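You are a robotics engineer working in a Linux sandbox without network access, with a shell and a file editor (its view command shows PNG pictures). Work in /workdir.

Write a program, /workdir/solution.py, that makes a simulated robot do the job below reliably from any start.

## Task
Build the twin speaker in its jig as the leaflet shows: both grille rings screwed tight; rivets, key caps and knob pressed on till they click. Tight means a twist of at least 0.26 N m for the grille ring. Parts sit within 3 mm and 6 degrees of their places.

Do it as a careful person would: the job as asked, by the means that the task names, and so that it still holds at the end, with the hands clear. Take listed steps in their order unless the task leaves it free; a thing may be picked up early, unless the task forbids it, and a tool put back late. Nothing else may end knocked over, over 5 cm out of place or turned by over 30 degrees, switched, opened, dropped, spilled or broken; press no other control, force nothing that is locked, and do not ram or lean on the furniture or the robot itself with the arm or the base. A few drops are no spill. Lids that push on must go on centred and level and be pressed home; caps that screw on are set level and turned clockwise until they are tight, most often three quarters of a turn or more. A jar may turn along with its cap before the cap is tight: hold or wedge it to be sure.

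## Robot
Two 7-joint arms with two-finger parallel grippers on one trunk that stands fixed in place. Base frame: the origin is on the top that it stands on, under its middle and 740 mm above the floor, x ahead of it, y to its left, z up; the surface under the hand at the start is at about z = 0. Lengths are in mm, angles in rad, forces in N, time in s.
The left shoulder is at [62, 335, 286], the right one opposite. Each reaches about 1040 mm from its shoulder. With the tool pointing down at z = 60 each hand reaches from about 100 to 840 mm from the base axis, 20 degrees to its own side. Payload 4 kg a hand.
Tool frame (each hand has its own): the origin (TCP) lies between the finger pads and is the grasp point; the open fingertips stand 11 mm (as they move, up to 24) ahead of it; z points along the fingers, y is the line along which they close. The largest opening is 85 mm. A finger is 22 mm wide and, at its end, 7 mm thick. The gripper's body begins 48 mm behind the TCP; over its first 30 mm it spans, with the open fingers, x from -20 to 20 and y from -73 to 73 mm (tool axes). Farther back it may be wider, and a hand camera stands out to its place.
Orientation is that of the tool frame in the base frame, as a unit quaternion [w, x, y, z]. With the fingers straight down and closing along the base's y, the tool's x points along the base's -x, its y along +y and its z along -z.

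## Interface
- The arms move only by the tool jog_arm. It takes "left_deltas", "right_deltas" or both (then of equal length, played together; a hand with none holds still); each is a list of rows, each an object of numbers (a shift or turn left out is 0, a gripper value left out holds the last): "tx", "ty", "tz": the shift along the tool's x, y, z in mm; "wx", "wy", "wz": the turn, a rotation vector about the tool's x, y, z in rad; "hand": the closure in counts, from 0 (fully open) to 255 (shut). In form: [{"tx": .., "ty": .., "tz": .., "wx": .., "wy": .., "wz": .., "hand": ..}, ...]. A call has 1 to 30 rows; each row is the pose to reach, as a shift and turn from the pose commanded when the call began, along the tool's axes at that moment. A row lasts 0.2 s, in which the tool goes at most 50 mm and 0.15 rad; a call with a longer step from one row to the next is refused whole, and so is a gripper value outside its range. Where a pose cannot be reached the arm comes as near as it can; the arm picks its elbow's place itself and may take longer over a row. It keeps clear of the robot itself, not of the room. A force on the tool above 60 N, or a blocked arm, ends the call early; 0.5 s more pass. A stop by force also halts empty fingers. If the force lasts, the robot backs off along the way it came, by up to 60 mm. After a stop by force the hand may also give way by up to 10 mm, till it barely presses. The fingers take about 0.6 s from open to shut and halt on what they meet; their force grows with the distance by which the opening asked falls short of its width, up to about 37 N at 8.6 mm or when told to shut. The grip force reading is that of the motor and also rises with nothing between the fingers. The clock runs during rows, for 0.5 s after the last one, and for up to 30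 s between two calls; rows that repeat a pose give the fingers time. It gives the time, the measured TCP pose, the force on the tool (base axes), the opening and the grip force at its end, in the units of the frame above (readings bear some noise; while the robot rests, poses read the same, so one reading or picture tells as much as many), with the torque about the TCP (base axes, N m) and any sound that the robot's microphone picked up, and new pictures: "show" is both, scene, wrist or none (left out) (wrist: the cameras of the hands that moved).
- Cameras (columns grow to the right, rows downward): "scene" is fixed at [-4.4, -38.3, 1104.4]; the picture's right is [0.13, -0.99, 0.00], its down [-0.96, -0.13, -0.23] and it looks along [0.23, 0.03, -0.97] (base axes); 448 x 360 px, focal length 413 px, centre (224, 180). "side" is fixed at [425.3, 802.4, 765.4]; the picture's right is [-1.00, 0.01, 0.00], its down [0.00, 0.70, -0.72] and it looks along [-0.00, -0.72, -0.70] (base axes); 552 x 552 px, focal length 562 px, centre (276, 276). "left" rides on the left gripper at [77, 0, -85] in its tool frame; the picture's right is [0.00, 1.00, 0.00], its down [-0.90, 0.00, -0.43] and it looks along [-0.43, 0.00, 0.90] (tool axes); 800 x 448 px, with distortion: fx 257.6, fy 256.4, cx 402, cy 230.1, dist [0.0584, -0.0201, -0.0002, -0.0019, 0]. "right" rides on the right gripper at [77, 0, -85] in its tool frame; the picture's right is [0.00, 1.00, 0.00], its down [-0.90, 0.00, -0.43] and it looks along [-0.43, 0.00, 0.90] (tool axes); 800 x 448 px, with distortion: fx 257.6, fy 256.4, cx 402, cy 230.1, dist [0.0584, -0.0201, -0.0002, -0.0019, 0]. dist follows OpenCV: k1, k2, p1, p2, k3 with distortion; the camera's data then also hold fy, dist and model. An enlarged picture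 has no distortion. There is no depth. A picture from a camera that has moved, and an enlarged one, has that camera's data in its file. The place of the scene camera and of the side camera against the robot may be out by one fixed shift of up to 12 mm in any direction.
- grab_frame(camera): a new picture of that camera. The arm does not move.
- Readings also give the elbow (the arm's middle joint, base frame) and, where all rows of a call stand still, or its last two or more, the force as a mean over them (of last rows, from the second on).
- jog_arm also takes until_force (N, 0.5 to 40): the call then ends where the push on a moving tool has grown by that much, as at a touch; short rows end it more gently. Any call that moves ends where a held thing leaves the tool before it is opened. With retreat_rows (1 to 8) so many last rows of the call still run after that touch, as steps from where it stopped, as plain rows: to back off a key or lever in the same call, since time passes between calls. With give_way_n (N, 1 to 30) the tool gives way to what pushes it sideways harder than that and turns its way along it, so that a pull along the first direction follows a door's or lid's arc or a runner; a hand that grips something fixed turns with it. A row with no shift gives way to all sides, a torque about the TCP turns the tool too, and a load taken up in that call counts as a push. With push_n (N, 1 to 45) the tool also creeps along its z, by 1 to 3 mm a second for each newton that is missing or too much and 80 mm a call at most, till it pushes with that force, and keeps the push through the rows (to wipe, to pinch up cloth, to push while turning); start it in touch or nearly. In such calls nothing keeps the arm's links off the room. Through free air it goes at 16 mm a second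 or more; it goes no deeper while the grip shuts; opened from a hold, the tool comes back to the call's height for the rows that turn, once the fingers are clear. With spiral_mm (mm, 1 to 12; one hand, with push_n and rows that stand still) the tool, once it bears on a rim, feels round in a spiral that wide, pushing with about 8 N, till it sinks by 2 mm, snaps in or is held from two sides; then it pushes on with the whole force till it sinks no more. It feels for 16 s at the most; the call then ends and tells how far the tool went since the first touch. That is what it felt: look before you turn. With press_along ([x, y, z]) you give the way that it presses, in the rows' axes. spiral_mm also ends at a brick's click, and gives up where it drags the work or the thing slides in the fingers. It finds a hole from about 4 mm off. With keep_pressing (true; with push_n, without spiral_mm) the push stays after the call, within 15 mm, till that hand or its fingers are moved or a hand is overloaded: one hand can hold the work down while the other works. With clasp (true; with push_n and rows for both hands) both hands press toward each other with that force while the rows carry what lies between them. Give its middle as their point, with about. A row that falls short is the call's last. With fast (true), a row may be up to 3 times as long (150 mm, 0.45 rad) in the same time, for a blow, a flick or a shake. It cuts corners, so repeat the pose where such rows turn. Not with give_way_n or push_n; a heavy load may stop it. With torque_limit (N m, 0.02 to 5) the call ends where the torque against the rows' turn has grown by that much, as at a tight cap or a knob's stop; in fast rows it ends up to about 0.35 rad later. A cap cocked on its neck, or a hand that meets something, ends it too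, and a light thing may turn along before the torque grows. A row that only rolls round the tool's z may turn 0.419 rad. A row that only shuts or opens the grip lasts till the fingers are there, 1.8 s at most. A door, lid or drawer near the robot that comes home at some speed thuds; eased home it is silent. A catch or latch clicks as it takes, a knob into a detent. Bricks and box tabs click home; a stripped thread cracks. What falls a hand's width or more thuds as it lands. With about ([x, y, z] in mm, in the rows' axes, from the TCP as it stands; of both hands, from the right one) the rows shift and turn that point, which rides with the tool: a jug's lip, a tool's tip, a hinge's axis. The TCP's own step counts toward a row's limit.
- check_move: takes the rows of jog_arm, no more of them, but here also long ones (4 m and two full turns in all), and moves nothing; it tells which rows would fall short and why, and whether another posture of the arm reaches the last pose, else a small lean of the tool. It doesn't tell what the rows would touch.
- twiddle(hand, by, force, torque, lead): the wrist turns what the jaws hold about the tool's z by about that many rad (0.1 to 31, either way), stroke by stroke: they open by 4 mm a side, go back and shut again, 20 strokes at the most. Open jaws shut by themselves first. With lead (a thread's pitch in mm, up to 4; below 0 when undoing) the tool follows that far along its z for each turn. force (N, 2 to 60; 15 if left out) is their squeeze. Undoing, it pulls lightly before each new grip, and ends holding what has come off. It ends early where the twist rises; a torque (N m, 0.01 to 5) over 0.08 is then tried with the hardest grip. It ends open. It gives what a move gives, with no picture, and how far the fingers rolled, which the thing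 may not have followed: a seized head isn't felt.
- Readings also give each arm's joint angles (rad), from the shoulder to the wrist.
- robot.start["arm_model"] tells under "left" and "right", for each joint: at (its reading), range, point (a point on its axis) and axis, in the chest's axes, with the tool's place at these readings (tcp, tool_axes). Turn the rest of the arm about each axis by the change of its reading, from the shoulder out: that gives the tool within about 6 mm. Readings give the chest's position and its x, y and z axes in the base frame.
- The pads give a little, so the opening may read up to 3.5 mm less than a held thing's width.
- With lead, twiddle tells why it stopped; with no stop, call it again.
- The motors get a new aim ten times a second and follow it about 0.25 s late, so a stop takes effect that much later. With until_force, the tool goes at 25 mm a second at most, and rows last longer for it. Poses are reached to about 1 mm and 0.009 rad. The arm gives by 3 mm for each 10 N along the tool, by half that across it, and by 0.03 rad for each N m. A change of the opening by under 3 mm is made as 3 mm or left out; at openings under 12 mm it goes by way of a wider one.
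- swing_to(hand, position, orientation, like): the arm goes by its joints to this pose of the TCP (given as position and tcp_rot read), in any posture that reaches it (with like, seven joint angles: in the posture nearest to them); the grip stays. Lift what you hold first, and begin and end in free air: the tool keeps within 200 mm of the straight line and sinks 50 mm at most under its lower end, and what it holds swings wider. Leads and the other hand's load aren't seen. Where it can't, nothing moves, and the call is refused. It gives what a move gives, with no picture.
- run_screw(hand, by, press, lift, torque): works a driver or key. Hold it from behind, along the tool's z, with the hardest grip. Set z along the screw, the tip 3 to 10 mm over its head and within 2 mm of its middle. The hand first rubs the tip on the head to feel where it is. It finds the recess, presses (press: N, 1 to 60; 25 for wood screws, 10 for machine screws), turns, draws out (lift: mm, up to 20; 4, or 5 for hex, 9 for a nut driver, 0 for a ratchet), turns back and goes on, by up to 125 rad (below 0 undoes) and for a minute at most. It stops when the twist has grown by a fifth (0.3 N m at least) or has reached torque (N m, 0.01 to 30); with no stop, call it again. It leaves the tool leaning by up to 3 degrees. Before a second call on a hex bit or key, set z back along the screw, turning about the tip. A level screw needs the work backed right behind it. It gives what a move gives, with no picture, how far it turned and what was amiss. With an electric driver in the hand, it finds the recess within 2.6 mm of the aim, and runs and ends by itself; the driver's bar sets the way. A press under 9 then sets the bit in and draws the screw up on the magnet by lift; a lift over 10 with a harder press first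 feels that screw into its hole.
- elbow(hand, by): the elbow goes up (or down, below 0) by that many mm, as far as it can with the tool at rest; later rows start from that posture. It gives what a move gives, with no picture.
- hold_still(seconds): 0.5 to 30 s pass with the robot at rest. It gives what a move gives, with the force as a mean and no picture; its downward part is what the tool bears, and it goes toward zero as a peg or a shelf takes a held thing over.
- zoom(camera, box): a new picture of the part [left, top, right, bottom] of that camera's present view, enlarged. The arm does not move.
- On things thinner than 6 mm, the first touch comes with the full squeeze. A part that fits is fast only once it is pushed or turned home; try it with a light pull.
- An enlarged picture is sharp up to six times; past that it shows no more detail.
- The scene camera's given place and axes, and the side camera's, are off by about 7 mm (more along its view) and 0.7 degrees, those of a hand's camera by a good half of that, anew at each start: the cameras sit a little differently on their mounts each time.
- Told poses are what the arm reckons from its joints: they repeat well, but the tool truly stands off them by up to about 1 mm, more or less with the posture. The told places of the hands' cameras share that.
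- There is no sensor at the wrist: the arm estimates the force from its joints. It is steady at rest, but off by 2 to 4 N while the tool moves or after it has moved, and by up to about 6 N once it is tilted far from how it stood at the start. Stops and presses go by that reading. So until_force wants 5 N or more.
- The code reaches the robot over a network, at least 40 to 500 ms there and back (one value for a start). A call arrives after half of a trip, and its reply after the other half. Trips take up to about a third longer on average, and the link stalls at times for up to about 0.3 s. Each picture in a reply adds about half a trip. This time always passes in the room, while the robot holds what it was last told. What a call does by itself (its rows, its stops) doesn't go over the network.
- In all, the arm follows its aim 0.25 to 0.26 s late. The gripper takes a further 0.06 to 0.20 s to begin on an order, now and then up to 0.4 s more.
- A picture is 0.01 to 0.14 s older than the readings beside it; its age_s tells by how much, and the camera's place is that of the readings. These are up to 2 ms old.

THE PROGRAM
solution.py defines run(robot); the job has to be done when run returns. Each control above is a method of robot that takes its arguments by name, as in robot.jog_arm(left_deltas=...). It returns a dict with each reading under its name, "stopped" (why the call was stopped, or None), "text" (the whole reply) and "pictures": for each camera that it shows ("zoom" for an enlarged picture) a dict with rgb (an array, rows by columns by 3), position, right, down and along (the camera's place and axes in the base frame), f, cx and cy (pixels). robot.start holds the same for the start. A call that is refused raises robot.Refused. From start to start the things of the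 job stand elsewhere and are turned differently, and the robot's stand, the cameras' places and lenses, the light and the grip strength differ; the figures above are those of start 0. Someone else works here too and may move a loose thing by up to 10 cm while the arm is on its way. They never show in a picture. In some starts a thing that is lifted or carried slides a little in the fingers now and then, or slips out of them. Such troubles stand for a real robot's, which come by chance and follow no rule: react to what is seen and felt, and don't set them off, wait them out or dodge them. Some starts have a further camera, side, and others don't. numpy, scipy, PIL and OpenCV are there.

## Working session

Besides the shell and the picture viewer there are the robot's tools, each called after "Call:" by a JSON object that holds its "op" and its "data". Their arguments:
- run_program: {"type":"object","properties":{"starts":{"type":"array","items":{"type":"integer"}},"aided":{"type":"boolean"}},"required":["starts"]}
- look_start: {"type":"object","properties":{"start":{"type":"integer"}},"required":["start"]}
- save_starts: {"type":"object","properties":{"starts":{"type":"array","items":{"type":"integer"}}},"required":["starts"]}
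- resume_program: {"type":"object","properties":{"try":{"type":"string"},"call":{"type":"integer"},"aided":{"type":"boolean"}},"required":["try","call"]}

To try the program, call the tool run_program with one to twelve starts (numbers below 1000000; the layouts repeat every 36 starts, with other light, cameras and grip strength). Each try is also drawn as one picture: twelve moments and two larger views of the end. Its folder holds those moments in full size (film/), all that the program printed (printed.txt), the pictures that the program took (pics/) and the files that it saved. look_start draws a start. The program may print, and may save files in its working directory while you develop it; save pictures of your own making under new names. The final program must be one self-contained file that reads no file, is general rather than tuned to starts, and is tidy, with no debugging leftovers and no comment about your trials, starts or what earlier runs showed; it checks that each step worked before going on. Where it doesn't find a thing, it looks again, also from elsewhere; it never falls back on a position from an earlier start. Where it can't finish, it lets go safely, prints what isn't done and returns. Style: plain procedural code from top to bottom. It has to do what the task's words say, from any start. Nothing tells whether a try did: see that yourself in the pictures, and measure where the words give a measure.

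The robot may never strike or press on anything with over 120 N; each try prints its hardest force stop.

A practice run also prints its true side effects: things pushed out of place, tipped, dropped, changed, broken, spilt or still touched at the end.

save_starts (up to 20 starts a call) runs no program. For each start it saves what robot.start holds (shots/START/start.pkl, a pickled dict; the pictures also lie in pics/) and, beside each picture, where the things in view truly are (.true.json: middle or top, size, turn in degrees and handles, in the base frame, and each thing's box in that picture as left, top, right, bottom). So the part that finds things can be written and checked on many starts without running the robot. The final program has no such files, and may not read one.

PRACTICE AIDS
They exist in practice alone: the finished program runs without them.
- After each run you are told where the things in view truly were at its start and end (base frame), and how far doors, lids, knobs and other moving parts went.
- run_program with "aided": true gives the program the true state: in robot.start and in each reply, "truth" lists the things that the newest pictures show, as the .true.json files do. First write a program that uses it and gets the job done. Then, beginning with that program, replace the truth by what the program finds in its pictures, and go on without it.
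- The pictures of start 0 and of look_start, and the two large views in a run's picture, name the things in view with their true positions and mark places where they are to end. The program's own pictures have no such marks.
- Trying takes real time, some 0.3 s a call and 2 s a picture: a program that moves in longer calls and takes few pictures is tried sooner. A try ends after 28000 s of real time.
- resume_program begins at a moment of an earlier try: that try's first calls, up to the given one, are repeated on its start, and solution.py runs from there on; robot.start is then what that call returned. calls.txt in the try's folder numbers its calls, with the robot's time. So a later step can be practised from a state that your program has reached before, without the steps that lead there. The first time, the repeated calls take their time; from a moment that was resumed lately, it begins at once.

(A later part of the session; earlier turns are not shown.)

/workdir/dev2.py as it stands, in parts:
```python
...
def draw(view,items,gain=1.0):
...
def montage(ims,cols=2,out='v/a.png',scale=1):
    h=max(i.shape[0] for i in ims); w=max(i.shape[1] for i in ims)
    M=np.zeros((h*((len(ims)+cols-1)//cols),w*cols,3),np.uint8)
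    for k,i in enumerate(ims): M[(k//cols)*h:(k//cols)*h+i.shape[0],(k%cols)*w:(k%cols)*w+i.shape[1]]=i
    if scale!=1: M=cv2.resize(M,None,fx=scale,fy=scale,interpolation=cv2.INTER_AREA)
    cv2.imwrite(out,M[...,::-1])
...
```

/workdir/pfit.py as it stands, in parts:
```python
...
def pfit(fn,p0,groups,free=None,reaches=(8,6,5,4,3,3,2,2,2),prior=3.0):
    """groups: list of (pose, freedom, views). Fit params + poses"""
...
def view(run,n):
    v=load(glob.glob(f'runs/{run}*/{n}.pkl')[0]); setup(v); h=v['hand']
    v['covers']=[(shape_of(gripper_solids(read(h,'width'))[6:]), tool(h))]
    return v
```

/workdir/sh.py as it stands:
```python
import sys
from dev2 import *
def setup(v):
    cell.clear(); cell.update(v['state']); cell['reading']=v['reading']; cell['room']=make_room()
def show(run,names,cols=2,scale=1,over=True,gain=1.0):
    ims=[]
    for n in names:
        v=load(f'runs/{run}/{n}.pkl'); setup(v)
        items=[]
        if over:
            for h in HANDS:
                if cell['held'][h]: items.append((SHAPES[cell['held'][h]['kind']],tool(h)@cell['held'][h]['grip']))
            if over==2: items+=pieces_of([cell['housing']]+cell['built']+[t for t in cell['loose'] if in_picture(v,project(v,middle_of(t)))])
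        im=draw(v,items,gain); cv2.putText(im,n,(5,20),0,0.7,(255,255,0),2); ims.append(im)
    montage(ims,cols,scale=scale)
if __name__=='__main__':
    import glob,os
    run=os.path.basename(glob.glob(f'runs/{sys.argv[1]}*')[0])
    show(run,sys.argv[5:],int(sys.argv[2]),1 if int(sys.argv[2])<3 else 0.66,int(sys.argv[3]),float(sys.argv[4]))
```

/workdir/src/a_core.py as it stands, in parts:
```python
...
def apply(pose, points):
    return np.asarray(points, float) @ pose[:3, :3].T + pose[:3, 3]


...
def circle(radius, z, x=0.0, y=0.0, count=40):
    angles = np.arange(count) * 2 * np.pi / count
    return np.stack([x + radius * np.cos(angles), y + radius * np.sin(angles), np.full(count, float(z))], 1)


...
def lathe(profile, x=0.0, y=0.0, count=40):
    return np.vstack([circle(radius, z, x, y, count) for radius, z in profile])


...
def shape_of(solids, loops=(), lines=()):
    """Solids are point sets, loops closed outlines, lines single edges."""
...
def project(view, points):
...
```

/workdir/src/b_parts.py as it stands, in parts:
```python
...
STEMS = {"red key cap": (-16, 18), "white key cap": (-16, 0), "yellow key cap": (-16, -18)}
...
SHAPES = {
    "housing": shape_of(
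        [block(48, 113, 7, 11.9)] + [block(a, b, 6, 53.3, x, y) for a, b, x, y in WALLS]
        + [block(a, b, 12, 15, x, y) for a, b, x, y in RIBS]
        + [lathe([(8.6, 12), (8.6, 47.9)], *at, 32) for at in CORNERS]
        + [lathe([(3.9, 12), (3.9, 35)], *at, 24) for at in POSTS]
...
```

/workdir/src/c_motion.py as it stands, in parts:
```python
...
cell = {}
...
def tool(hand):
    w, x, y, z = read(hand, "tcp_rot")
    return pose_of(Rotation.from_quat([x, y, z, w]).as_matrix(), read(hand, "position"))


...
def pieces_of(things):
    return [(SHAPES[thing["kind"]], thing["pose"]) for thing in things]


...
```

```bash
cd /workdir && cat runs/018_start0/log.txt | cut -c1-420 | grep -v "down None"
```

```text
[749 #339] plan right 13.717330156410483
[763 #344] look1 push rivet 0.89 [-1.66  0.22  0.  ]
[765 #346] look2 push rivet 0.89 0.88 [-0.21 -0.01 -0.37] [ 197.82 -320.49   -0.37]
[768 #347]   right [209.6, -324.6, 37.3] F [-0.5, -1.2, 2.8] T [0.09, -0.45, 0.24] w 18.0 0.1
[769 #348]   right [209.6, -324.7, 37.4] F [-0.4, -1.2, 2.8] T [0.09, -0.45, 0.24] w 6.0 34.8
[771 #349]   right [210.5, -323.4, 67.3] F [-0.8, -1.6, 1.1] T [0.2, -0.4, -0.11] w 6.0 35.5
[772 #351] REFUSED swing_to it found no way there; nothing moved
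[782 #354] held 1.0 [-0.82 -0.13  0.64] [ 5.97  3.14 -8.94]
[800 #360] in [0.09 0.61 0.35]
[800 #360]   left [449.5, 6.6, 124.2] F [0.7, 0.6, -1.3] T [-0.62, -0.15, -0.05] w 26.0 0.1
[802 #361]   left [450.3, 6.9, 124.3] F [2.3, 0.8, -2.0] T [-0.68, -0.21, -0.09] w 13.6 36.8
[802 #361]   right [453.6, -47.4, 136.9] F [-2.3, -2.5, -2.2] T [0.43, -0.38, 0.02] w 6.0 35.3
[803 #362]   left [450.1, 6.8, 124.3] F [1.2, 0.7, -1.9] T [-0.68, -0.25, -0.02] w 13.6 36.7
[803 #362]   right [453.6, -47.4, 136.8] F [-1.5, -2.9, -2.2] T [0.46, -0.43, -0.04] w 24.0 0.1
[805 #363]   left [450.0, 6.7, 124.3] F [1.1, 0.5, -1.8] T [-0.66, -0.24, -0.01] w 13.6 36.8
[812 #365] park True
[836 #371] held 0.85 [0.19 0.09 1.38] [ 6.61 11.11 -0.12]
[836 #372] locate housing 1.0 [ 0.07  0.18 -0.22] [ 0.01 -0.01  1.11] [310.71  -9.98   0.  ]
[838 #374]    >> jog_arm ['stopped in row 18 (left hand): UNTIL'] 
[842 #374] touch [-0.81  0.03 -0.62]
[842 #374]   left [346.3, -111.9, 82.3] F [-0.3, 0.7, 0.5] T [-0.01, -0.13, -0.13] w 13.6 37.2
[845 #375] push 12 [-1.2   0.43 -0.31]
[845 #375]   left [346.7, -112.3, 82.0] F [-1.5, 3.3, 11.5] T [-0.19, 0.02, -0.11] w 13.6 36.7
[845 #376]    >> jog_arm ['heard: snap'] {'heard': 'snap'}
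[847 #376] push 18 [-0.89  0.52  0.68]
[847 #376]   left [346.8, -112.0, 81.0] F [-1.8, 4.5, 17.2] T [-0.05, 0.21, -0.06] w 13.6 36.5
[849 #377]   left [346.6, -112.5, 81.1] F [0.1, 2.1, -1.1] T [-0.43, 0.06, -0.09] w 20.1 0.1
[851 #378]   left [346.3, -111.6, 110.2] F [-1.0, 1.5, 0.2] T [-0.2, -0.27, -0.23] w 20.1 0.0
[851 #379] locate push rivet 0.94 [-0.09  0.16  0.09] [-0.   -0.   -0.01] [ 346.6  -110.99   63.81]
[851 #379] checkpoint 9
[851 #379] plan left 11.02054494823917
[862 #383] look1 speaker driver 1.0 [0.49 0.57 0.  ]
[864 #385] look2 speaker driver 0.78 0.66 [-0.15 -0.05  1.59] [417.72 -43.33   1.59]
[868 #386]   left [417.5, -43.5, 47.2] F [0.2, 2.7, 0.3] T [-0.59, -0.18, -0.06] w 60.0 0.1
[869 #387]   left [417.5, -43.7, 47.6] F [0.2, 2.5, 0.4] T [-0.61, -0.1, -0.09] w 47.9 37.1
[871 #388]   left [417.2, -43.4, 77.8] F [-0.5, 0.3, 0.0] T [-0.16, -0.24, -0.17] w 47.9 36.6
[877 #392] held 0.94 [-0.69 -0.02  1.52] [14.69 18.81 -0.53]
[877 #393] locate front panel 0.85 [0.53 0.74 0.1 ] [-0.    0.    0.58] [310.67  -9.26  47.99]
[879 #395]    >> jog_arm ['stopped in row 26 (left hand): UNTIL'] 
[886 #395] touch [ 0.07 -0.34 -0.11]
[886 #395]   left [311.4, 55.8, 84.7] F [0.6, 1.6, 1.7] T [-0.32, 0.17, 0.01] w 47.9 36.7
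[887 #396]   left [311.4, 55.8, 84.7] F [0.8, 1.3, 0.9] T [-0.3, 0.16, 0.02] w 53.6 0.0
[889 #397]   left [310.9, 56.0, 124.6] F [0.7, 1.8, -1.8] T [-0.34, -0.04, -0.08] w 53.6 0.0
[889 #398] locate speaker driver 0.99 [ 0.17 -0.03 -0.56] [-0.08 -0.    0.04] [310.97  56.86  36.93]
[889 #398] checkpoint 10
[889 #398] plan left 13.242982045298339
[893 #400] look1 speaker driver 1.0 [-0.72 -0.74  0.  ]
[895 #402] look2 speaker driver 0.88 0.8 [0.04 0.1  0.67] [ 500.16 -112.18    0.67]
[898 #403]   left [500.3, -112.2, 47.3] F [-1.3, 1.3, -0.3] T [-0.29, -0.1, 0.01] w 59.7 0.0
[900 #404]   left [500.2, -112.2, 47.2] F [0.6, 1.8, -0.4] T [-0.46, 0.08, 0.08] w 47.6 37.1
[902 #405]   left [499.4, -111.9, 77.0] F [-0.4, 1.3, 1.2] T [-0.11, -0.04, -0.12] w 47.6 37.1
[913 #409] held 0.9 [0.35 0.12 0.09] [-8.47 -4.24  4.61]
[913 #410] locate front panel 0.93 [-0.15 -0.51 -0.36] [0.01 0.01 1.6 ] [310.52  -9.77  47.63]
[915 #412]    >> jog_arm ['stopped in row 26 (left hand): UNTIL'] 
[921 #412] touch [-0.2  -0.08 -0.05]
[921 #412]   left [310.3, -76.4, 83.9] F [0.4, 1.8, 3.4] T [-0.26, 0.02, 0.13] w 47.6 36.3
[922 #413]   left [310.3, -76.5, 83.8] F [1.3, 1.2, 2.9] T [-0.04, 0.31, 0.11] w 53.6 0.2
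[924 #414]   left [310.1, -76.5, 123.9] F [0.0, 2.1, 0.0] T [-0.52, 0.0, -0.17] w 53.6 0.0
[924 #415] locate speaker driver 0.92 [-0.22 -0.31 -0.23] [ 0.01 -0.02  0.05] [310.27 -76.23  36.9 ]
[924 #415] checkpoint 11
[924 #415] moving right 3.443785906036378 [-0.  0. -1.]
[941 #419] look1 grille ring 1.0 [-0.02 -0.33  0.  ]
[943 #421] look2 grille ring 1.0 1.0 [-0.05  0.07  0.31] [ 556.8  -286.95    0.31]
[946 #422]   right [556.5, -286.5, 22.1] F [0.2, -1.2, 2.6] T [0.16, 0.0, 0.19] w 69.5 0.1
[948 #423]   right [556.7, -286.5, 22.4] F [0.2, -1.2, 2.7] T [0.14, 0.02, 0.2] w 57.6 36.7
[950 #424]   right [556.3, -286.7, 53.6] F [-0.5, -0.8, -0.5] T [0.13, -0.09, -0.19] w 57.6 36.0
[958 #427] set down [400.   240.02   0.  ] True
[958 #427]   right [399.9, 240.5, 47.0] F [0.7, -0.6, 1.8] T [0.22, 0.08, 0.21] w 57.6 36.1
[959 #429]    >> jog_arm ['stopped in row 7 (right hand): UNTIL'] 
[962 #429] touch [-0.45 -0.56 -0.61]
[962 #429]   right [400.3, 241.1, 22.4] F [0.4, -1.9, 2.6] T [0.29, 0.07, 0.07] w 57.6 36.3
[963 #430]   right [400.3, 241.1, 22.3] F [0.4, -1.9, 2.0] T [0.3, 0.07, 0.08] w 69.5 0.0
[964 #431] plan right 11.317588443435811
[972 #433] look1 grille ring 1.0 [-1.08 -0.46  0.  ]
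[974 #435] look2 grille ring 1.0 0.99 [0.03 0.02 0.01] [ 405.59 -303.24    0.01]
[977 #436]   right [404.8, -303.4, 27.7] F [-0.1, -0.4, 1.2] T [0.13, -0.05, 0.15] w 69.5 0.0
[979 #437]   right [405.1, -303.3, 28.2] F [0.0, 1.6, 0.7] T [-0.19, -0.09, -0.08] w 57.6 36.9
[980 #438]   right [405.4, -303.4, 58.8] F [0.1, -1.9, 1.3] T [0.31, -0.15, -0.18] w 57.6 37.1
[991 #442] held 0.97 [-1.07  0.07  0.21] [-1.62  0.54 -0.08]
[991 #443] locate front panel 0.96 [-0.41 -0.03  0.38] [ 0.01 -0.02 -1.16] [310.11  -9.79  48.01]
[994 #445]    >> jog_arm ['stopped in row 19 (right hand): UNTIL'] 
[998 #445] touch [ 0.36 -0.57 -5.9 ]
[998 #445]   right [310.8, 55.7, 86.3] F [-0.4, -2.0, 2.2] T [0.32, -0.17, 0.16] w 57.6 36.9
[998 #445] checkpoint ring
[998 #447]    >> twiddle ['fingers rolled: 9.006', 'strokes: 4'] {'fingers rolled': 9.006, 'strokes': 4}
[1045 #447] twiddle [ 0.37  0.44 -3.2 ] [-0.    0.01 -0.42]
[1045 #447]   right [309.8, 55.7, 83.6] F [-0.3, -0.9, 0.4] T [0.24, -0.06, 0.02] w 71.6 0.1
[1045 #449]    >> twiddle ['fingers rolled: 0.559', 'strokes: 2', 'stopped: the twist at the wrist rose to the torque asked for'] {'fingers rolled': 0.559, 'strokes': 2}
[1060 #449] twiddle [ 0.16 -0.46 -3.6 ] [-0.01  0.   -0.8 ]
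[1060 #449]   right [310.7, 55.9, 84.0] F [-1.0, 0.1, 0.7] T [0.02, -0.23, 0.03] w 71.2 0.0
[1060 #451]    >> twiddle ['fingers rolled: 0.035', 'strokes: 2', 'stopped: the twist at the wrist rose to the torque asked for'] {'fingers rolled': 0.035, 'strokes': 2}
[1073 #451] twiddle [ 0.26 -0.36 -4.  ] [-0.01  0.   -0.76]
[1073 #451]   right [310.6, 55.8, 84.4] F [-0.1, -0.3, 1.3] T [0.04, -0.18, 0.04] w 71.6 0.1
[1075 #453]   right [310.6, 55.8, 84.4] F [-0.1, -0.3, 1.3] T [0.04, -0.22, 0.05] w 63.6 0.2
[1077 #454]   right [310.6, 55.8, 124.8] F [0.2, -1.1, -0.3] T [0.28, -0.19, -0.2] w 63.6 0.2
[1077 #455] locate grille ring 1.0 [-0.75 -0.96  0.83] [0.05 0.06 0.03] [309.47  55.4   53.34]
[1077 #455] checkpoint 12
[1077 #455] plan right 10.728795574979348
[1085 #459] look1 grille ring 1.0 [-0.19  0.97  0.  ]
[1087 #461] look2 grille ring 0.82 0.84 [ 0.03 -0.    0.41] [399.84 240.99   0.41]
[1090 #462]   right [399.8, 241.0, 28.5] F [-0.4, -0.5, 2.2] T [0.15, -0.24, 0.38] w 69.5 0.2
[1092 #463]   right [399.8, 241.0, 28.6] F [-0.4, -0.5, 2.2] T [0.12, -0.21, 0.36] w 57.1 37.6
[1094 #464]   right [400.2, 240.7, 59.1] F [-0.6, 0.6, -0.7] T [0.1, -0.19, -0.31] w 57.1 37.3
[1100 #468] held 0.99 [-0.03  0.    0.34] [ 1.32  3.09 -2.31]
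[1100 #469] locate front panel 0.96 [-0.32 -1.02 -0.3 ] [-0.05  0.02  5.22] [309.78 -10.81  47.71]
[1103 #471]    >> jog_arm ['stopped in row 8 (right hand): UNTIL'] 
[1105 #471] touch [  0.45   0.39 -17.96]
[1105 #471]   right [310.4, -76.4, 98.6] F [-1.3, -0.6, 2.9] T [0.04, -0.28, 0.11] w 57.1 36.7
[1105 #471] checkpoint ring
[1105 #473]    >> twiddle ['fingers rolled: 4.712', 'strokes: 2', 'stopped: the grip shut on nothing'] {'fingers rolled': 4.712, 'strokes': 2}
[1133 #473] twiddle [ -1.25  -1.11 -21.06] [ 0.   -0.    1.57]
[1133 #473]   right [308.9, -78.1, 101.7] F [0.6, -0.5, 1.8] T [0.21, 0.02, -0.06] w 0.0 27.5
[1133 #475]    >> twiddle ['fingers rolled: 0.017', 'strokes: 1', 'stopped: the grip shut on nothing'] {'fingers rolled': 0.017, 'strokes': 1}
[1147 #475] twiddle [ -1.15  -1.01 -21.46] [ 0.   -0.    1.65]
[1147 #475]   right [309.0, -78.0, 102.1] F [0.1, 0.1, 0.9] T [-0.03, -0.03, -0.07] w 0.0 29.9
[1147 #477]    >> twiddle ['fingers rolled: 0.0', 'strokes: 0', 'stopped: the jaws are shut, and hold nothing'] {'fingers rolled': 0.0, 'strokes': 0}
[1150 #477] twiddle [ -1.05  -1.01 -21.46] [ 0.   -0.    1.65]
[1150 #477]   right [309.0, -77.9, 102.1] F [0.1, 0.1, 0.9] T [-0.02, -0.03, -0.06] w 0.0 29.6
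[1152 #479]   right [309.0, -77.9, 102.0] F [0.1, 0.0, 1.0] T [-0.03, -0.03, -0.07] w 63.2 0.0
[1154 #480]   right [309.1, -78.6, 142.0] F [1.3, 0.7, -0.2] T [-0.19, 0.08, -0.19] w 63.2 0.0
[1154 #481] locate grille ring 0.42 [-0.48  0.21  0.15] [-0.  0. -0.] [309.54 -76.75  52.36]
[1154 #481] checkpoint 13
[1154 #481] plan right 13.174264755280563
[1158 #483] look1 red key cap 0.8 [-0.65 -0.4   0.  ]
[1160 #485] look2 red key cap 0.9 0.94 [ 0.09  0.02 -1.32] [ 478.3  -233.61   -1.32]
[1163 #486]   right [478.3, -234.0, 25.8] F [-0.7, 0.8, 1.3] T [-0.02, -0.18, 0.1] w 25.2 0.1
[1164 #487]   right [478.3, -234.0, 25.7] F [-0.7, 0.7, 1.3] T [-0.04, -0.17, 0.11] w 13.3 37.5
[1166 #488]   right [478.4, -233.8, 55.8] F [-1.8, -1.7, 0.4] T [0.27, -0.34, -0.06] w 13.3 36.8
[1171 #492] held 0.93 [-0.23  0.05 -0.43] [  1.36 131.78  -0.35]
[1171 #493] locate amplifier board 0.69 [ 0.24  0.89 -0.33] [0.01 0.01 0.95] [310.53  -9.4   35.15]
[1173 #495]    >> jog_arm ['stopped in row 18 (right hand): UNTIL'] 
[1178 #495] touch [-0.63  0.16 -0.37]
[1178 #495]   right [295.2, 10.7, 83.1] F [0.0, -1.5, 4.3] T [0.13, 0.04, 0.19] w 13.3 36.6
[1180 #496] push 12 [0.43 0.24 1.2 ]
[1180 #496]   right [295.5, 11.5, 81.4] F [0.7, -1.7, 12.7] T [0.18, 0.03, 0.23] w 13.3 36.9
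[1180 #497]    >> jog_arm ['heard: snap'] {'heard': 'snap'}
[1183 #497] push 18 [0.35 0.17 1.51]
[1183 #497]   right [295.4, 11.4, 81.1] F [-0.3, -3.1, 18.5] T [0.13, 0.03, 0.2] w 13.3 36.7
[1185 #498]   right [295.1, 11.1, 81.7] F [0.9, -0.5, 1.6] T [0.16, -0.01, 0.15] w 20.1 0.0
[1187 #499]   right [295.4, 10.5, 114.5] F [0.0, -0.3, 1.1] T [0.22, -0.1, -0.08] w 20.1 0.0
[1187 #500] locate red key cap 0.95 [-0.35  0.03  0.08] [-0.   -0.   -0.01] [294.2    8.66  56.24]
[1187 #500] checkpoint 14
[1187 #500] plan right 14.800359120922243
[1192 #504] look1 white key cap 0.79 [ 0.12 -1.48  0.  ]
[1194 #506] look2 white key cap 0.82 0.89 [ 0.03  0.02 -0.67] [503.04  57.8   -0.67]
[1197 #507]   right [503.0, 57.6, 26.3] F [0.2, 0.2, 1.7] T [-0.03, 0.04, 0.24] w 26.0 0.1
[1198 #508]   right [502.9, 57.5, 26.6] F [0.9, -0.2, 2.0] T [-0.09, 0.08, 0.04] w 13.3 37.0
[1199 #509]   right [502.7, 57.3, 56.2] F [0.0, -0.5, -0.9] T [0.06, -0.34, -0.15] w 13.3 36.9
[1205 #513] held 0.91 [ 1.76  0.02 -2.45] [  0.49 -58.06   0.43]
[1205 #514] locate amplifier board 0.72 [-0.28  0.28  0.1 ] [-0.01 -0.01  0.05] [310.25  -9.11  35.25]
[1207 #516]    >> jog_arm ['stopped in row 16 (right hand): UNTIL'] 
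[1211 #516] touch [ 0.36  0.58 -3.05]
[1211 #516]   right [294.8, -11.9, 83.7] F [-0.6, -0.5, 2.3] T [-0.02, -0.19, 0.07] w 13.3 37.0
[1211 #517]    >> jog_arm ['heard: snap'] {'heard': 'snap'}
[1214 #517] push 12 [ 0.18  0.68 -1.75]
[1214 #517]   right [294.9, -12.0, 82.4] F [-2.6, -2.1, 11.6] T [-0.03, -0.24, 0.26] w 13.3 37.0
[1216 #518]   right [294.7, -12.2, 82.5] F [-0.8, 0.4, 0.1] T [0.03, -0.29, 0.31] w 19.6 0.0
[1217 #519]   right [294.3, -11.3, 117.4] F [0.4, -0.7, -0.4] T [0.08, -0.07, 0.05] w 19.6 0.0
[1217 #520] locate white key cap 0.93 [ 0.03 -0.87  0.29] [ 0.01  0.   -0.01] [294.28  -9.97  56.54]
[1217 #520] checkpoint 15
[1217 #520] moving left 3.4812792541770206 [ 0.21  0.21 -0.96]
[1230 #525] look1 yellow key cap 0.94 [ 0.49 -0.16  0.  ]
[1232 #527] look2 yellow key cap 0.95 0.98 [ 0.08  0.01 -0.14] [ 244.98 -187.98   -0.14]
[1235 #528]   left [238.3, -194.6, 26.9] F [0.1, 4.0, 1.9] T [-0.73, 0.09, -0.27] w 25.7 0.0
[1236 #529]   left [238.2, -194.8, 27.3] F [0.0, 3.9, 1.8] T [-0.72, 0.07, -0.26] w 13.3 36.7
[1238 #530]   left [238.4, -194.8, 56.6] F [-2.2, 3.1, 1.4] T [-0.51, -0.05, -0.25] w 13.3 37.3
[1246 #533] set down [450.    40.02   0.  ] True
[1246 #533]   left [456.8, 32.9, 51.6] F [0.5, -0.1, 0.6] T [-0.14, 0.12, 0.07] w 13.3 36.8
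[1248 #535]    >> jog_arm ['stopped in row 8 (left hand): UNTIL'] 
[1251 #535] touch [ 0.43 -0.19 -0.1 ]
[1251 #535]   left [457.1, 33.2, 27.0] F [1.1, 1.9, 0.4] T [-0.3, 0.23, 0.08] w 13.3 37.0
[1252 #536]   left [457.1, 33.1, 26.9] F [1.1, 2.0, 0.2] T [-0.34, 0.21, 0.08] w 25.7 0.0
[1253 #537] plan left 15.417843684227847
[1259 #541] look1 yellow key cap 0.79 [ 0.7  -0.64  0.  ]
[1261 #543] look2 yellow key cap 0.84 0.94 [-0.03  0.24  0.44] [450.67  39.62   0.44]
[1264 #544]   left [450.9, 39.8, 27.9] F [0.6, 2.5, 1.9] T [-0.38, -0.12, 0.08] w 25.7 0.1
[1265 #545]   left [451.1, 39.7, 27.7] F [0.7, 2.6, 1.8] T [-0.4, -0.1, 0.08] w 13.3 37.0
[1267 #546]   left [450.6, 39.5, 57.5] F [1.6, 0.1, 0.7] T [-0.21, 0.29, -0.15] w 13.3 37.1
[1272 #550] held 0.89 [-0.57  0.03 -0.47] [  0.91 132.82  -0.1 ]
[1272 #551] locate amplifier board 0.96 [ 0.93 -0.    0.15] [0.01 0.   0.56] [311.18  -9.12  35.4 ]
[1274 #553]    >> jog_arm ['stopped in row 18 (left hand): UNTIL'] 
[1279 #553] touch [ 0.64  0.21 -1.86]
[1279 #553]   left [295.0, -31.3, 84.9] F [1.1, 1.7, 4.8] T [-0.5, 0.28, -0.19] w 13.3 37.0
[1281 #554] push 12 [ 1.16 -0.49 -0.21]
[1281 #554]   left [295.7, -31.6, 83.2] F [-1.2, 2.2, 13.3] T [-0.57, -0.01, 0.02] w 13.3 36.0
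[1281 #555]    >> jog_arm ['heard: snap'] {'heard': 'snap'}
[1284 #555] push 18 [ 1.18 -0.49 -0.01]
[1284 #555]   left [295.7, -31.6, 83.0] F [-2.0, 3.5, 17.9] T [-0.52, 0.04, 0.02] w 13.3 36.8
[1286 #556]   left [295.5, -31.5, 83.4] F [0.5, 2.2, 1.3] T [-0.55, 0.1, 0.07] w 19.6 0.2
[1288 #557]   left [295.2, -29.8, 115.0] F [-1.1, 2.1, 1.9] T [-0.53, -0.24, -0.25] w 19.6 0.1
[1288 #558] locate yellow key cap 1.0 [ 0.14 -0.47 -0.22] [-0.  0. -0.] [295.32 -27.57  56.19]
[1288 #558] checkpoint 16
[1288 #558] moving right 3.5005627565179176 [-0.3   0.   -0.96]
[1298 #563] look1 knob 0.85 [-1.33 -0.63  0.  ]
[1300 #565] look2 knob 0.82 0.78 [-0.16 -0.02 -0.44] [ 281.18 -333.97   -0.44]
[1304 #566]   right [290.6, -334.1, 27.0] F [-0.8, -1.2, 1.9] T [0.22, -0.28, 0.05] w 34.3 0.0
[1305 #567]   right [290.8, -334.1, 27.3] F [-0.6, -1.5, 1.9] T [0.27, -0.31, 0.03] w 21.9 36.8
[1306 #568]   right [291.0, -334.1, 57.1] F [-1.2, -0.8, 1.2] T [0.02, -0.34, -0.13] w 21.9 37.0
[1313 #571] set down [450.    65.02   0.  ] True
[1313 #571]   right [459.5, 65.2, 52.7] F [-1.5, -0.2, 1.5] T [-0.04, -0.43, -0.01] w 21.9 36.6
[1314 #573]    >> jog_arm ['stopped in row 8 (right hand): UNTIL'] 
[1317 #573] touch [0.33 0.42 0.46]
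[1317 #573]   right [459.6, 64.6, 26.9] F [-0.7, 0.5, 3.0] T [-0.11, -0.29, 0.21] w 21.9 36.8
[1318 #574]   right [459.6, 64.7, 26.8] F [-0.7, 0.4, 2.7] T [-0.09, -0.27, 0.2] w 33.7 0.1
[1319 #575] plan right 11.718729003198675
[1325 #579] look1 knob 0.71 [ 0.65 -0.34  0.  ]
[1327 #581] look2 knob 0.69 0.86 [-0.53 -0.07  0.14] [450.12  64.61   0.14]
[1330 #582]   right [450.1, 64.8, 28.0] F [-0.9, -0.5, 2.2] T [0.01, -0.34, 0.27] w 33.7 0.0
[1331 #583]   right [450.1, 64.7, 28.0] F [-0.8, -0.5, 2.1] T [0.03, -0.35, 0.26] w 21.9 36.3
[1333 #584]   right [450.0, 64.6, 58.2] F [-1.6, -0.3, -0.4] T [0.14, -0.36, -0.1] w 21.9 36.9
[1339 #588] held 0.94 [-0.68  0.2   1.19] [  2.31 116.98  -0.18]
[1339 #589] locate amplifier board 0.73 [0.03 0.81 0.15] [-0.01 -0.    0.31] [311.21  -8.3   35.55]
[1341 #591]    >> jog_arm ['stopped in row 13 (right hand): UNTIL'] 
[1345 #591] touch [-0.42  0.04 -6.22]
[1345 #591]   right [326.8, -8.1, 91.6] F [-0.1, -0.9, 1.3] T [0.23, -0.29, 0.06] w 21.9 36.6
[1347 #592] push 12 [-0.41 -0.16 -6.12]
[1347 #592]   right [326.8, -7.9, 91.5] F [-0.3, -2.8, 11.6] T [0.16, -0.24, 0.08] w 21.9 36.7
[1350 #593] push 18 [ 0.04 -0.46 -5.77]
[1350 #593]   right [327.2, -7.6, 91.1] F [-1.3, -4.1, 18.4] T [0.08, -0.13, 0.07] w 21.9 36.4
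[1352 #594] push 24 [ 3.02  0.04 -0.08]
[1352 #594]   right [329.5, -8.1, 85.1] F [2.9, -4.1, 19.0] T [-0.02, -0.19, 0.21] w 21.6 36.8
[1354 #595] push 30 [ 3.41 -0.36  3.3 ]
[1354 #595]   right [329.5, -7.7, 81.7] F [3.4, -6.1, 30.7] T [0.09, -0.17, 0.16] w 21.6 36.5
[1356 #596]   right [329.3, -8.0, 81.8] F [0.3, -0.9, 1.8] T [0.12, -0.2, -0.08] w 28.1 0.2
[1358 #597]   right [324.3, -8.0, 108.1] F [-1.0, -1.3, 0.3] T [0.27, -0.3, 0.05] w 28.1 0.1
[1358 #598] locate knob 0.19 [ 0.28 -0.44 -0.1 ] [ 0.  0. -0.] [323.49  -8.75  56.45]
[1358 #598] checkpoint 17
```

View /workdir/runs/018_start0/film.png

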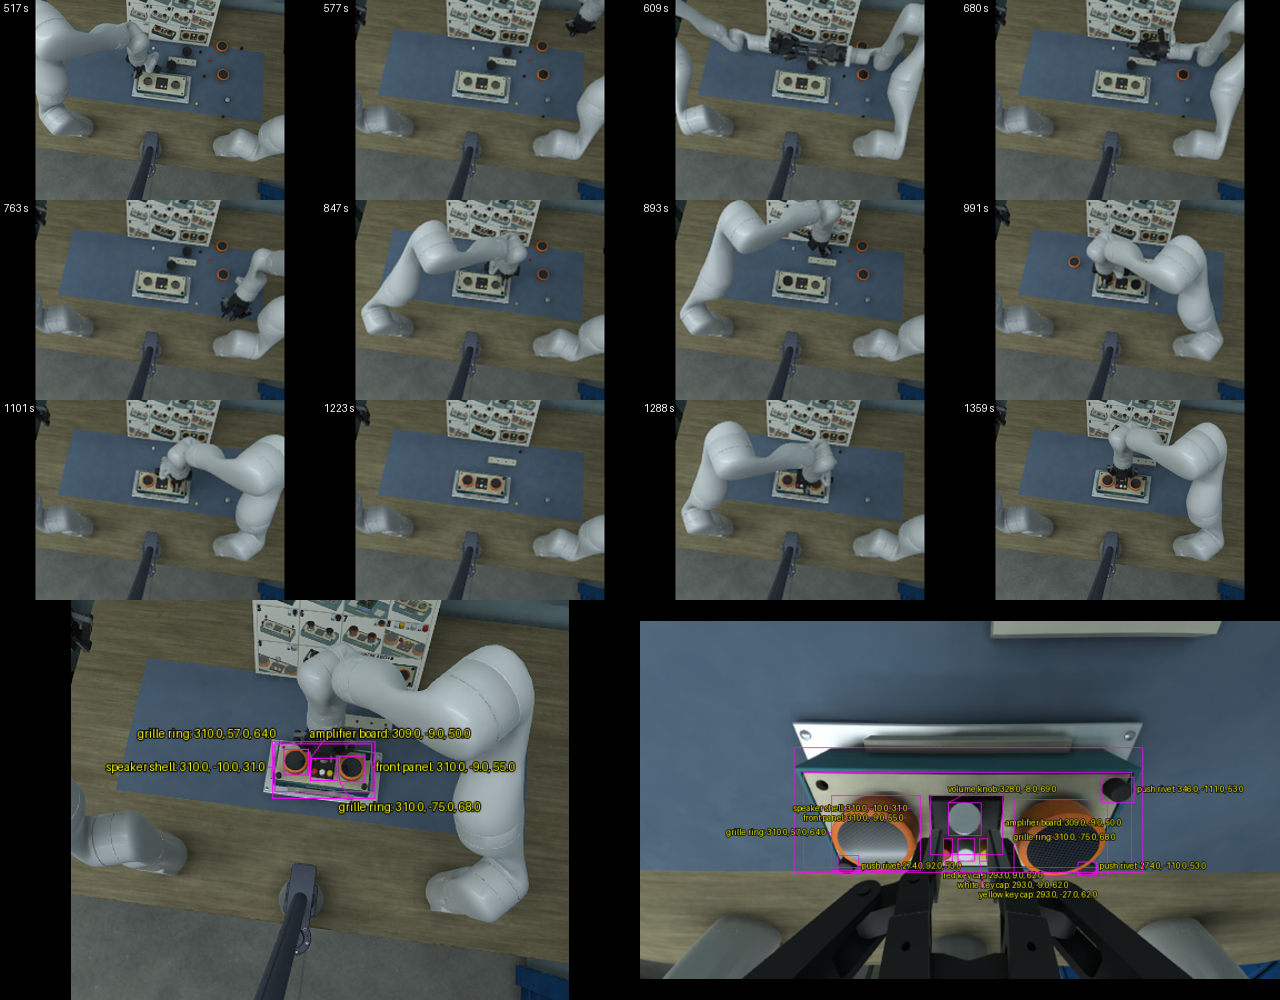

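```bash
cd /workdir && cat > t16.py <<'EOF'
from pfit import *
ims=[]
for n in ['take13b','held13','held14','held15','take16b_2','held16','take9b','held9','take11b_2','held11']:
    v=view('018',n); h=v['hand']
    if cell['held'][h]: it=[(SHAPES[cell['held'][h]['kind']],tool(h)@cell['held'][h]['grip'])]
    else: it=pieces_of([min(cell['loose'],key=lambda t:np.linalg.norm(t['pose'][:2,3]-v['tool'][:2,3]))])
    c=project(v,apply(it[0][1],[0,0,8])).astype(int); r=int(np.ptp(project(v,apply(it[0][1],it[0][0]['points'])),axis=0).max()*0.7)
    for im in (np.clip(v['rgb']*1.3,0,255).astype(np.uint8),draw(v,it,1.3)):
        im=cv2.copyMakeBorder(im,300,300,300,300,0)[c[1]+300-r:c[1]+300+r,c[0]+300-r:c[0]+300+r]
        im=cv2.resize(im,(380,380),interpolation=cv2.INTER_CUBIC); cv2.putText(im,n,(5,20),0,0.7,(255,255,0),2); ims.append(im)
montage(ims,4,scale=0.9)
EOF
python3 t16.py
```

```text
(no output)
```

View /workdir/v/a.png

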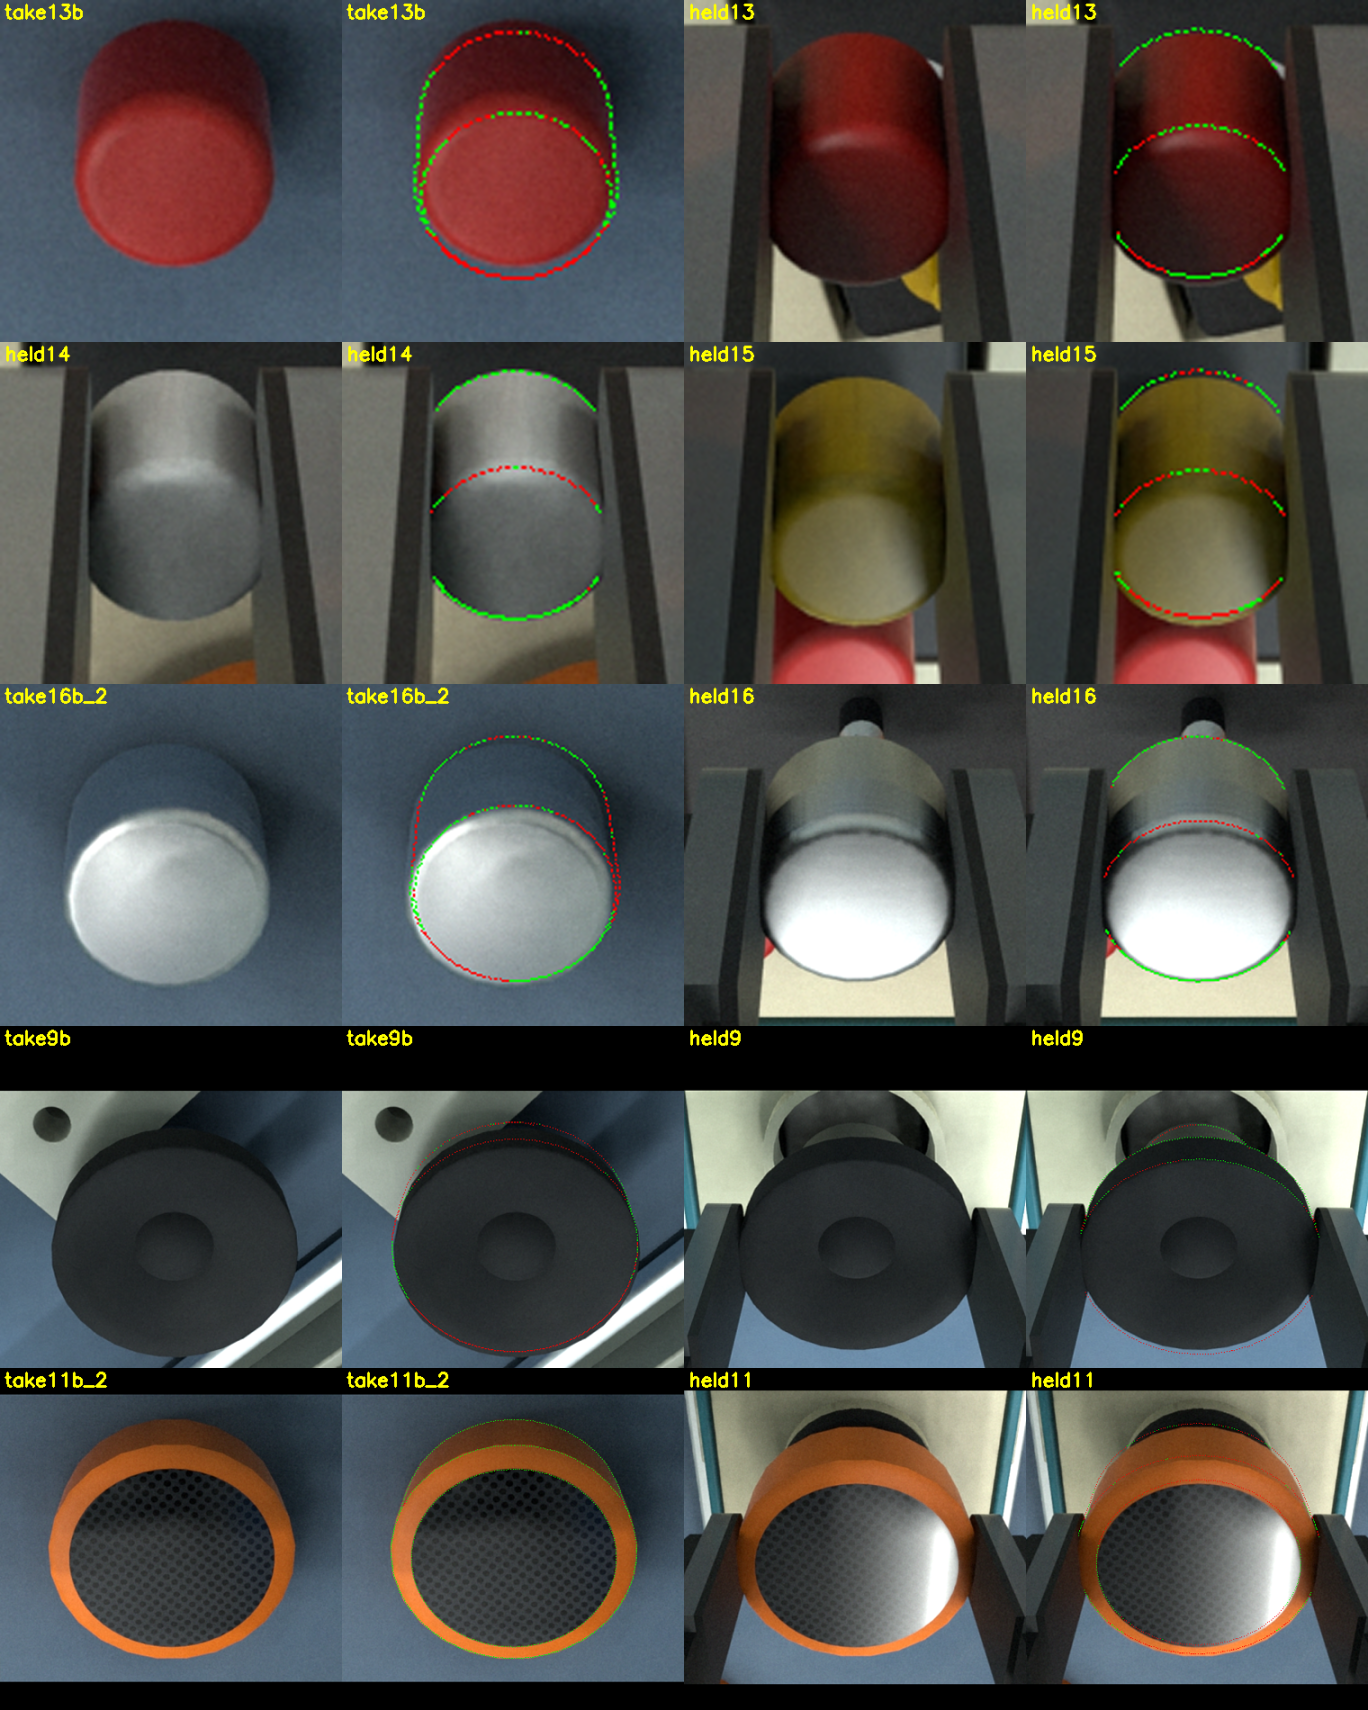

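```bash
cd /workdir && cat > t17.py <<'EOF'
from pfit import *
def groups(names,kinds):
    G=[];vs=[]
    for n in names:
        if isinstance(n,tuple):
            V=[view('018',k) for k in n]; v=V[-1]
            th=min((t for t in cell['loose'] if t['kind'] in kinds),key=lambda t:np.linalg.norm(t['pose'][:2,3]-v['tool'][:2,3]))
            G.append((th['pose'],[1,1,1,0,0,0],V)); vs+=[(len(G)-1,w) for w in V]
        else:
            v=view('018',n); h=v['hand']
            G.append((tool(h)@cell['held'][h]['grip'],[0.7,0.5,0.7,0,0,0],[v])); vs.append((len(G)-1,v))
    return G,vs
ims=[]
def show(shape,poses,vs):
    for k,v in vs:
        p=poses[k]; uv=project(v,apply(p,shape['points'])); c=((uv.min(0)+uv.max(0))/2).astype(int); r=int(np.ptp(uv,axis=0).max()*0.6)
        im=cv2.copyMakeBorder(draw(v,[(shape,p)],1.4),300,300,300,300,0)[c[1]+300-r:c[1]+300+r,c[0]+300-r:c[0]+300+r]
        ims.append(cv2.resize(im,(260,260),interpolation=cv2.INTER_AREA if r>130 else cv2.INTER_CUBIC))
def cap(R,H,f): return shape_of([lathe([(R,0),(R,H-f),(R-.29*f,H-.29*f),(R-f,H)])])
G,vs=groups([('take13a','take13b'),('take14a','take14b'),('take15a_2','take15b_2'),'held13','held14','held15'],STEMS)
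show(*pfit(cap,dict(R=6.65,H=11.7,f=1.5),G,reaches=(5,4,3,3,2,2),prior=0.5),vs)
G,vs=groups([('take16a','take16b'),('take16a_2','take16b_2'),'held16'],['knob'])
show(*pfit(cap,dict(R=10.95,H=16.8,f=1.5),G,reaches=(5,4,3,3,2,2),prior=0.5),vs)
def drv(R,H,h,m,mh,c,d,dz): return shape_of([lathe([(m,0),(m,mh)]),lathe([(m-.5,mh),(c,h)]),lathe([(R,h),(R,H)])],[circle(R,H),circle(d,dz)])
G,vs=groups([('take9a','take9b'),('take10a','take10b'),'held9','held10'],['speaker driver'])
show(*pfit(drv,dict(R=24,H=33,h=24,m=15.2,mh=12.4,c=19,d=7.5,dz=33),G,reaches=(10,8,6,5,4,3,3,2,2),prior=1),vs)
def ring(R,H,h,Rt,r): return shape_of([lathe([(R,0),(R,h),(Rt,H)])],[circle(R,h),circle(r,H)])
G,vs=groups([('take11a','take11b'),('take11a_2','take11b_2'),'held11','held12'],['grille ring'])
show(*pfit(ring,dict(R=29,H=19.6,h=17.9,Rt=26,r=24),G,reaches=(6,5,4,3,3,2,2),prior=1),vs)
montage(ims,6)
EOF
python3 t17.py
```

```text
found 0.9892739273927392 {'R': 6.55, 'H': 11.98, 'f': 1.24}
   [ 478.33 -233.53   -1.64] [ 0.11  0.09 -1.64] [0. 0. 0.]
   [503.08  57.94  -0.76] [ 0.07  0.16 -0.76] [0. 0. 0.]
   [450.85  39.47   0.5 ] [ 0.09 -0.16  0.5 ] [0. 0. 0.]
   [294.27   7.72  81.87] [0.23 0.12 0.59] [0. 0. 0.]
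   [294.3   -8.86  81.35] [0.34 0.48 0.61] [0. 0. 0.]
   [294.34 -26.59  81.26] [0.15 0.21 0.22] [0. 0. 0.]
found 0.8130148270181219 {'R': 10.71, 'H': 17.08, 'f': 1.3}
   [ 281.09 -333.99   -0.71] [-0.25 -0.05 -0.71] [0. 0. 0.]
   [450.46  64.54  -0.12] [-0.19 -0.14 -0.12] [0. 0. 0.]
   [322.63  -9.11  80.23] [ 0.08  0.02 -0.71] [0. 0. 0.]
found 0.7887418104024603 {'R': 23.79, 'H': 32.95, 'h': 24.18, 'm': 15.08, 'mh': 12.4, 'c': 19.0, 'd': 7.57, 'dz': 32.92}
   [417.93 -43.35   1.37] [ 0.06 -0.07  1.37] [0. 0. 0.]
   [ 500.22 -112.32    0.72] [ 0.1  -0.04  0.72] [0. 0. 0.]
   [310.6   56.92  69.64] [-0.2   0.48 -2.16] [0. 0. 0.]
   [311.17 -74.66  72.3 ] [ 0.58 -0.82  0.03] [0. 0. 0.]
found 0.9904252033357356 {'R': 28.93, 'H': 19.86, 'h': 18.12, 'Rt': 26.0, 'r': 23.91}
   [ 556.84 -287.03    0.29] [-0.02 -0.01  0.29] [0. 0. 0.]
   [ 405.64 -303.24    0.  ] [0.07 0.02 0.  ] [0. 0. 0.]
   [310.84  56.9   84.43] [-0.87 -0.06 -0.19] [0. 0. 0.]
   [309.59 -75.98  83.7 ] [ 0.04  0.09 -0.42] [0. 0. 0.]
```

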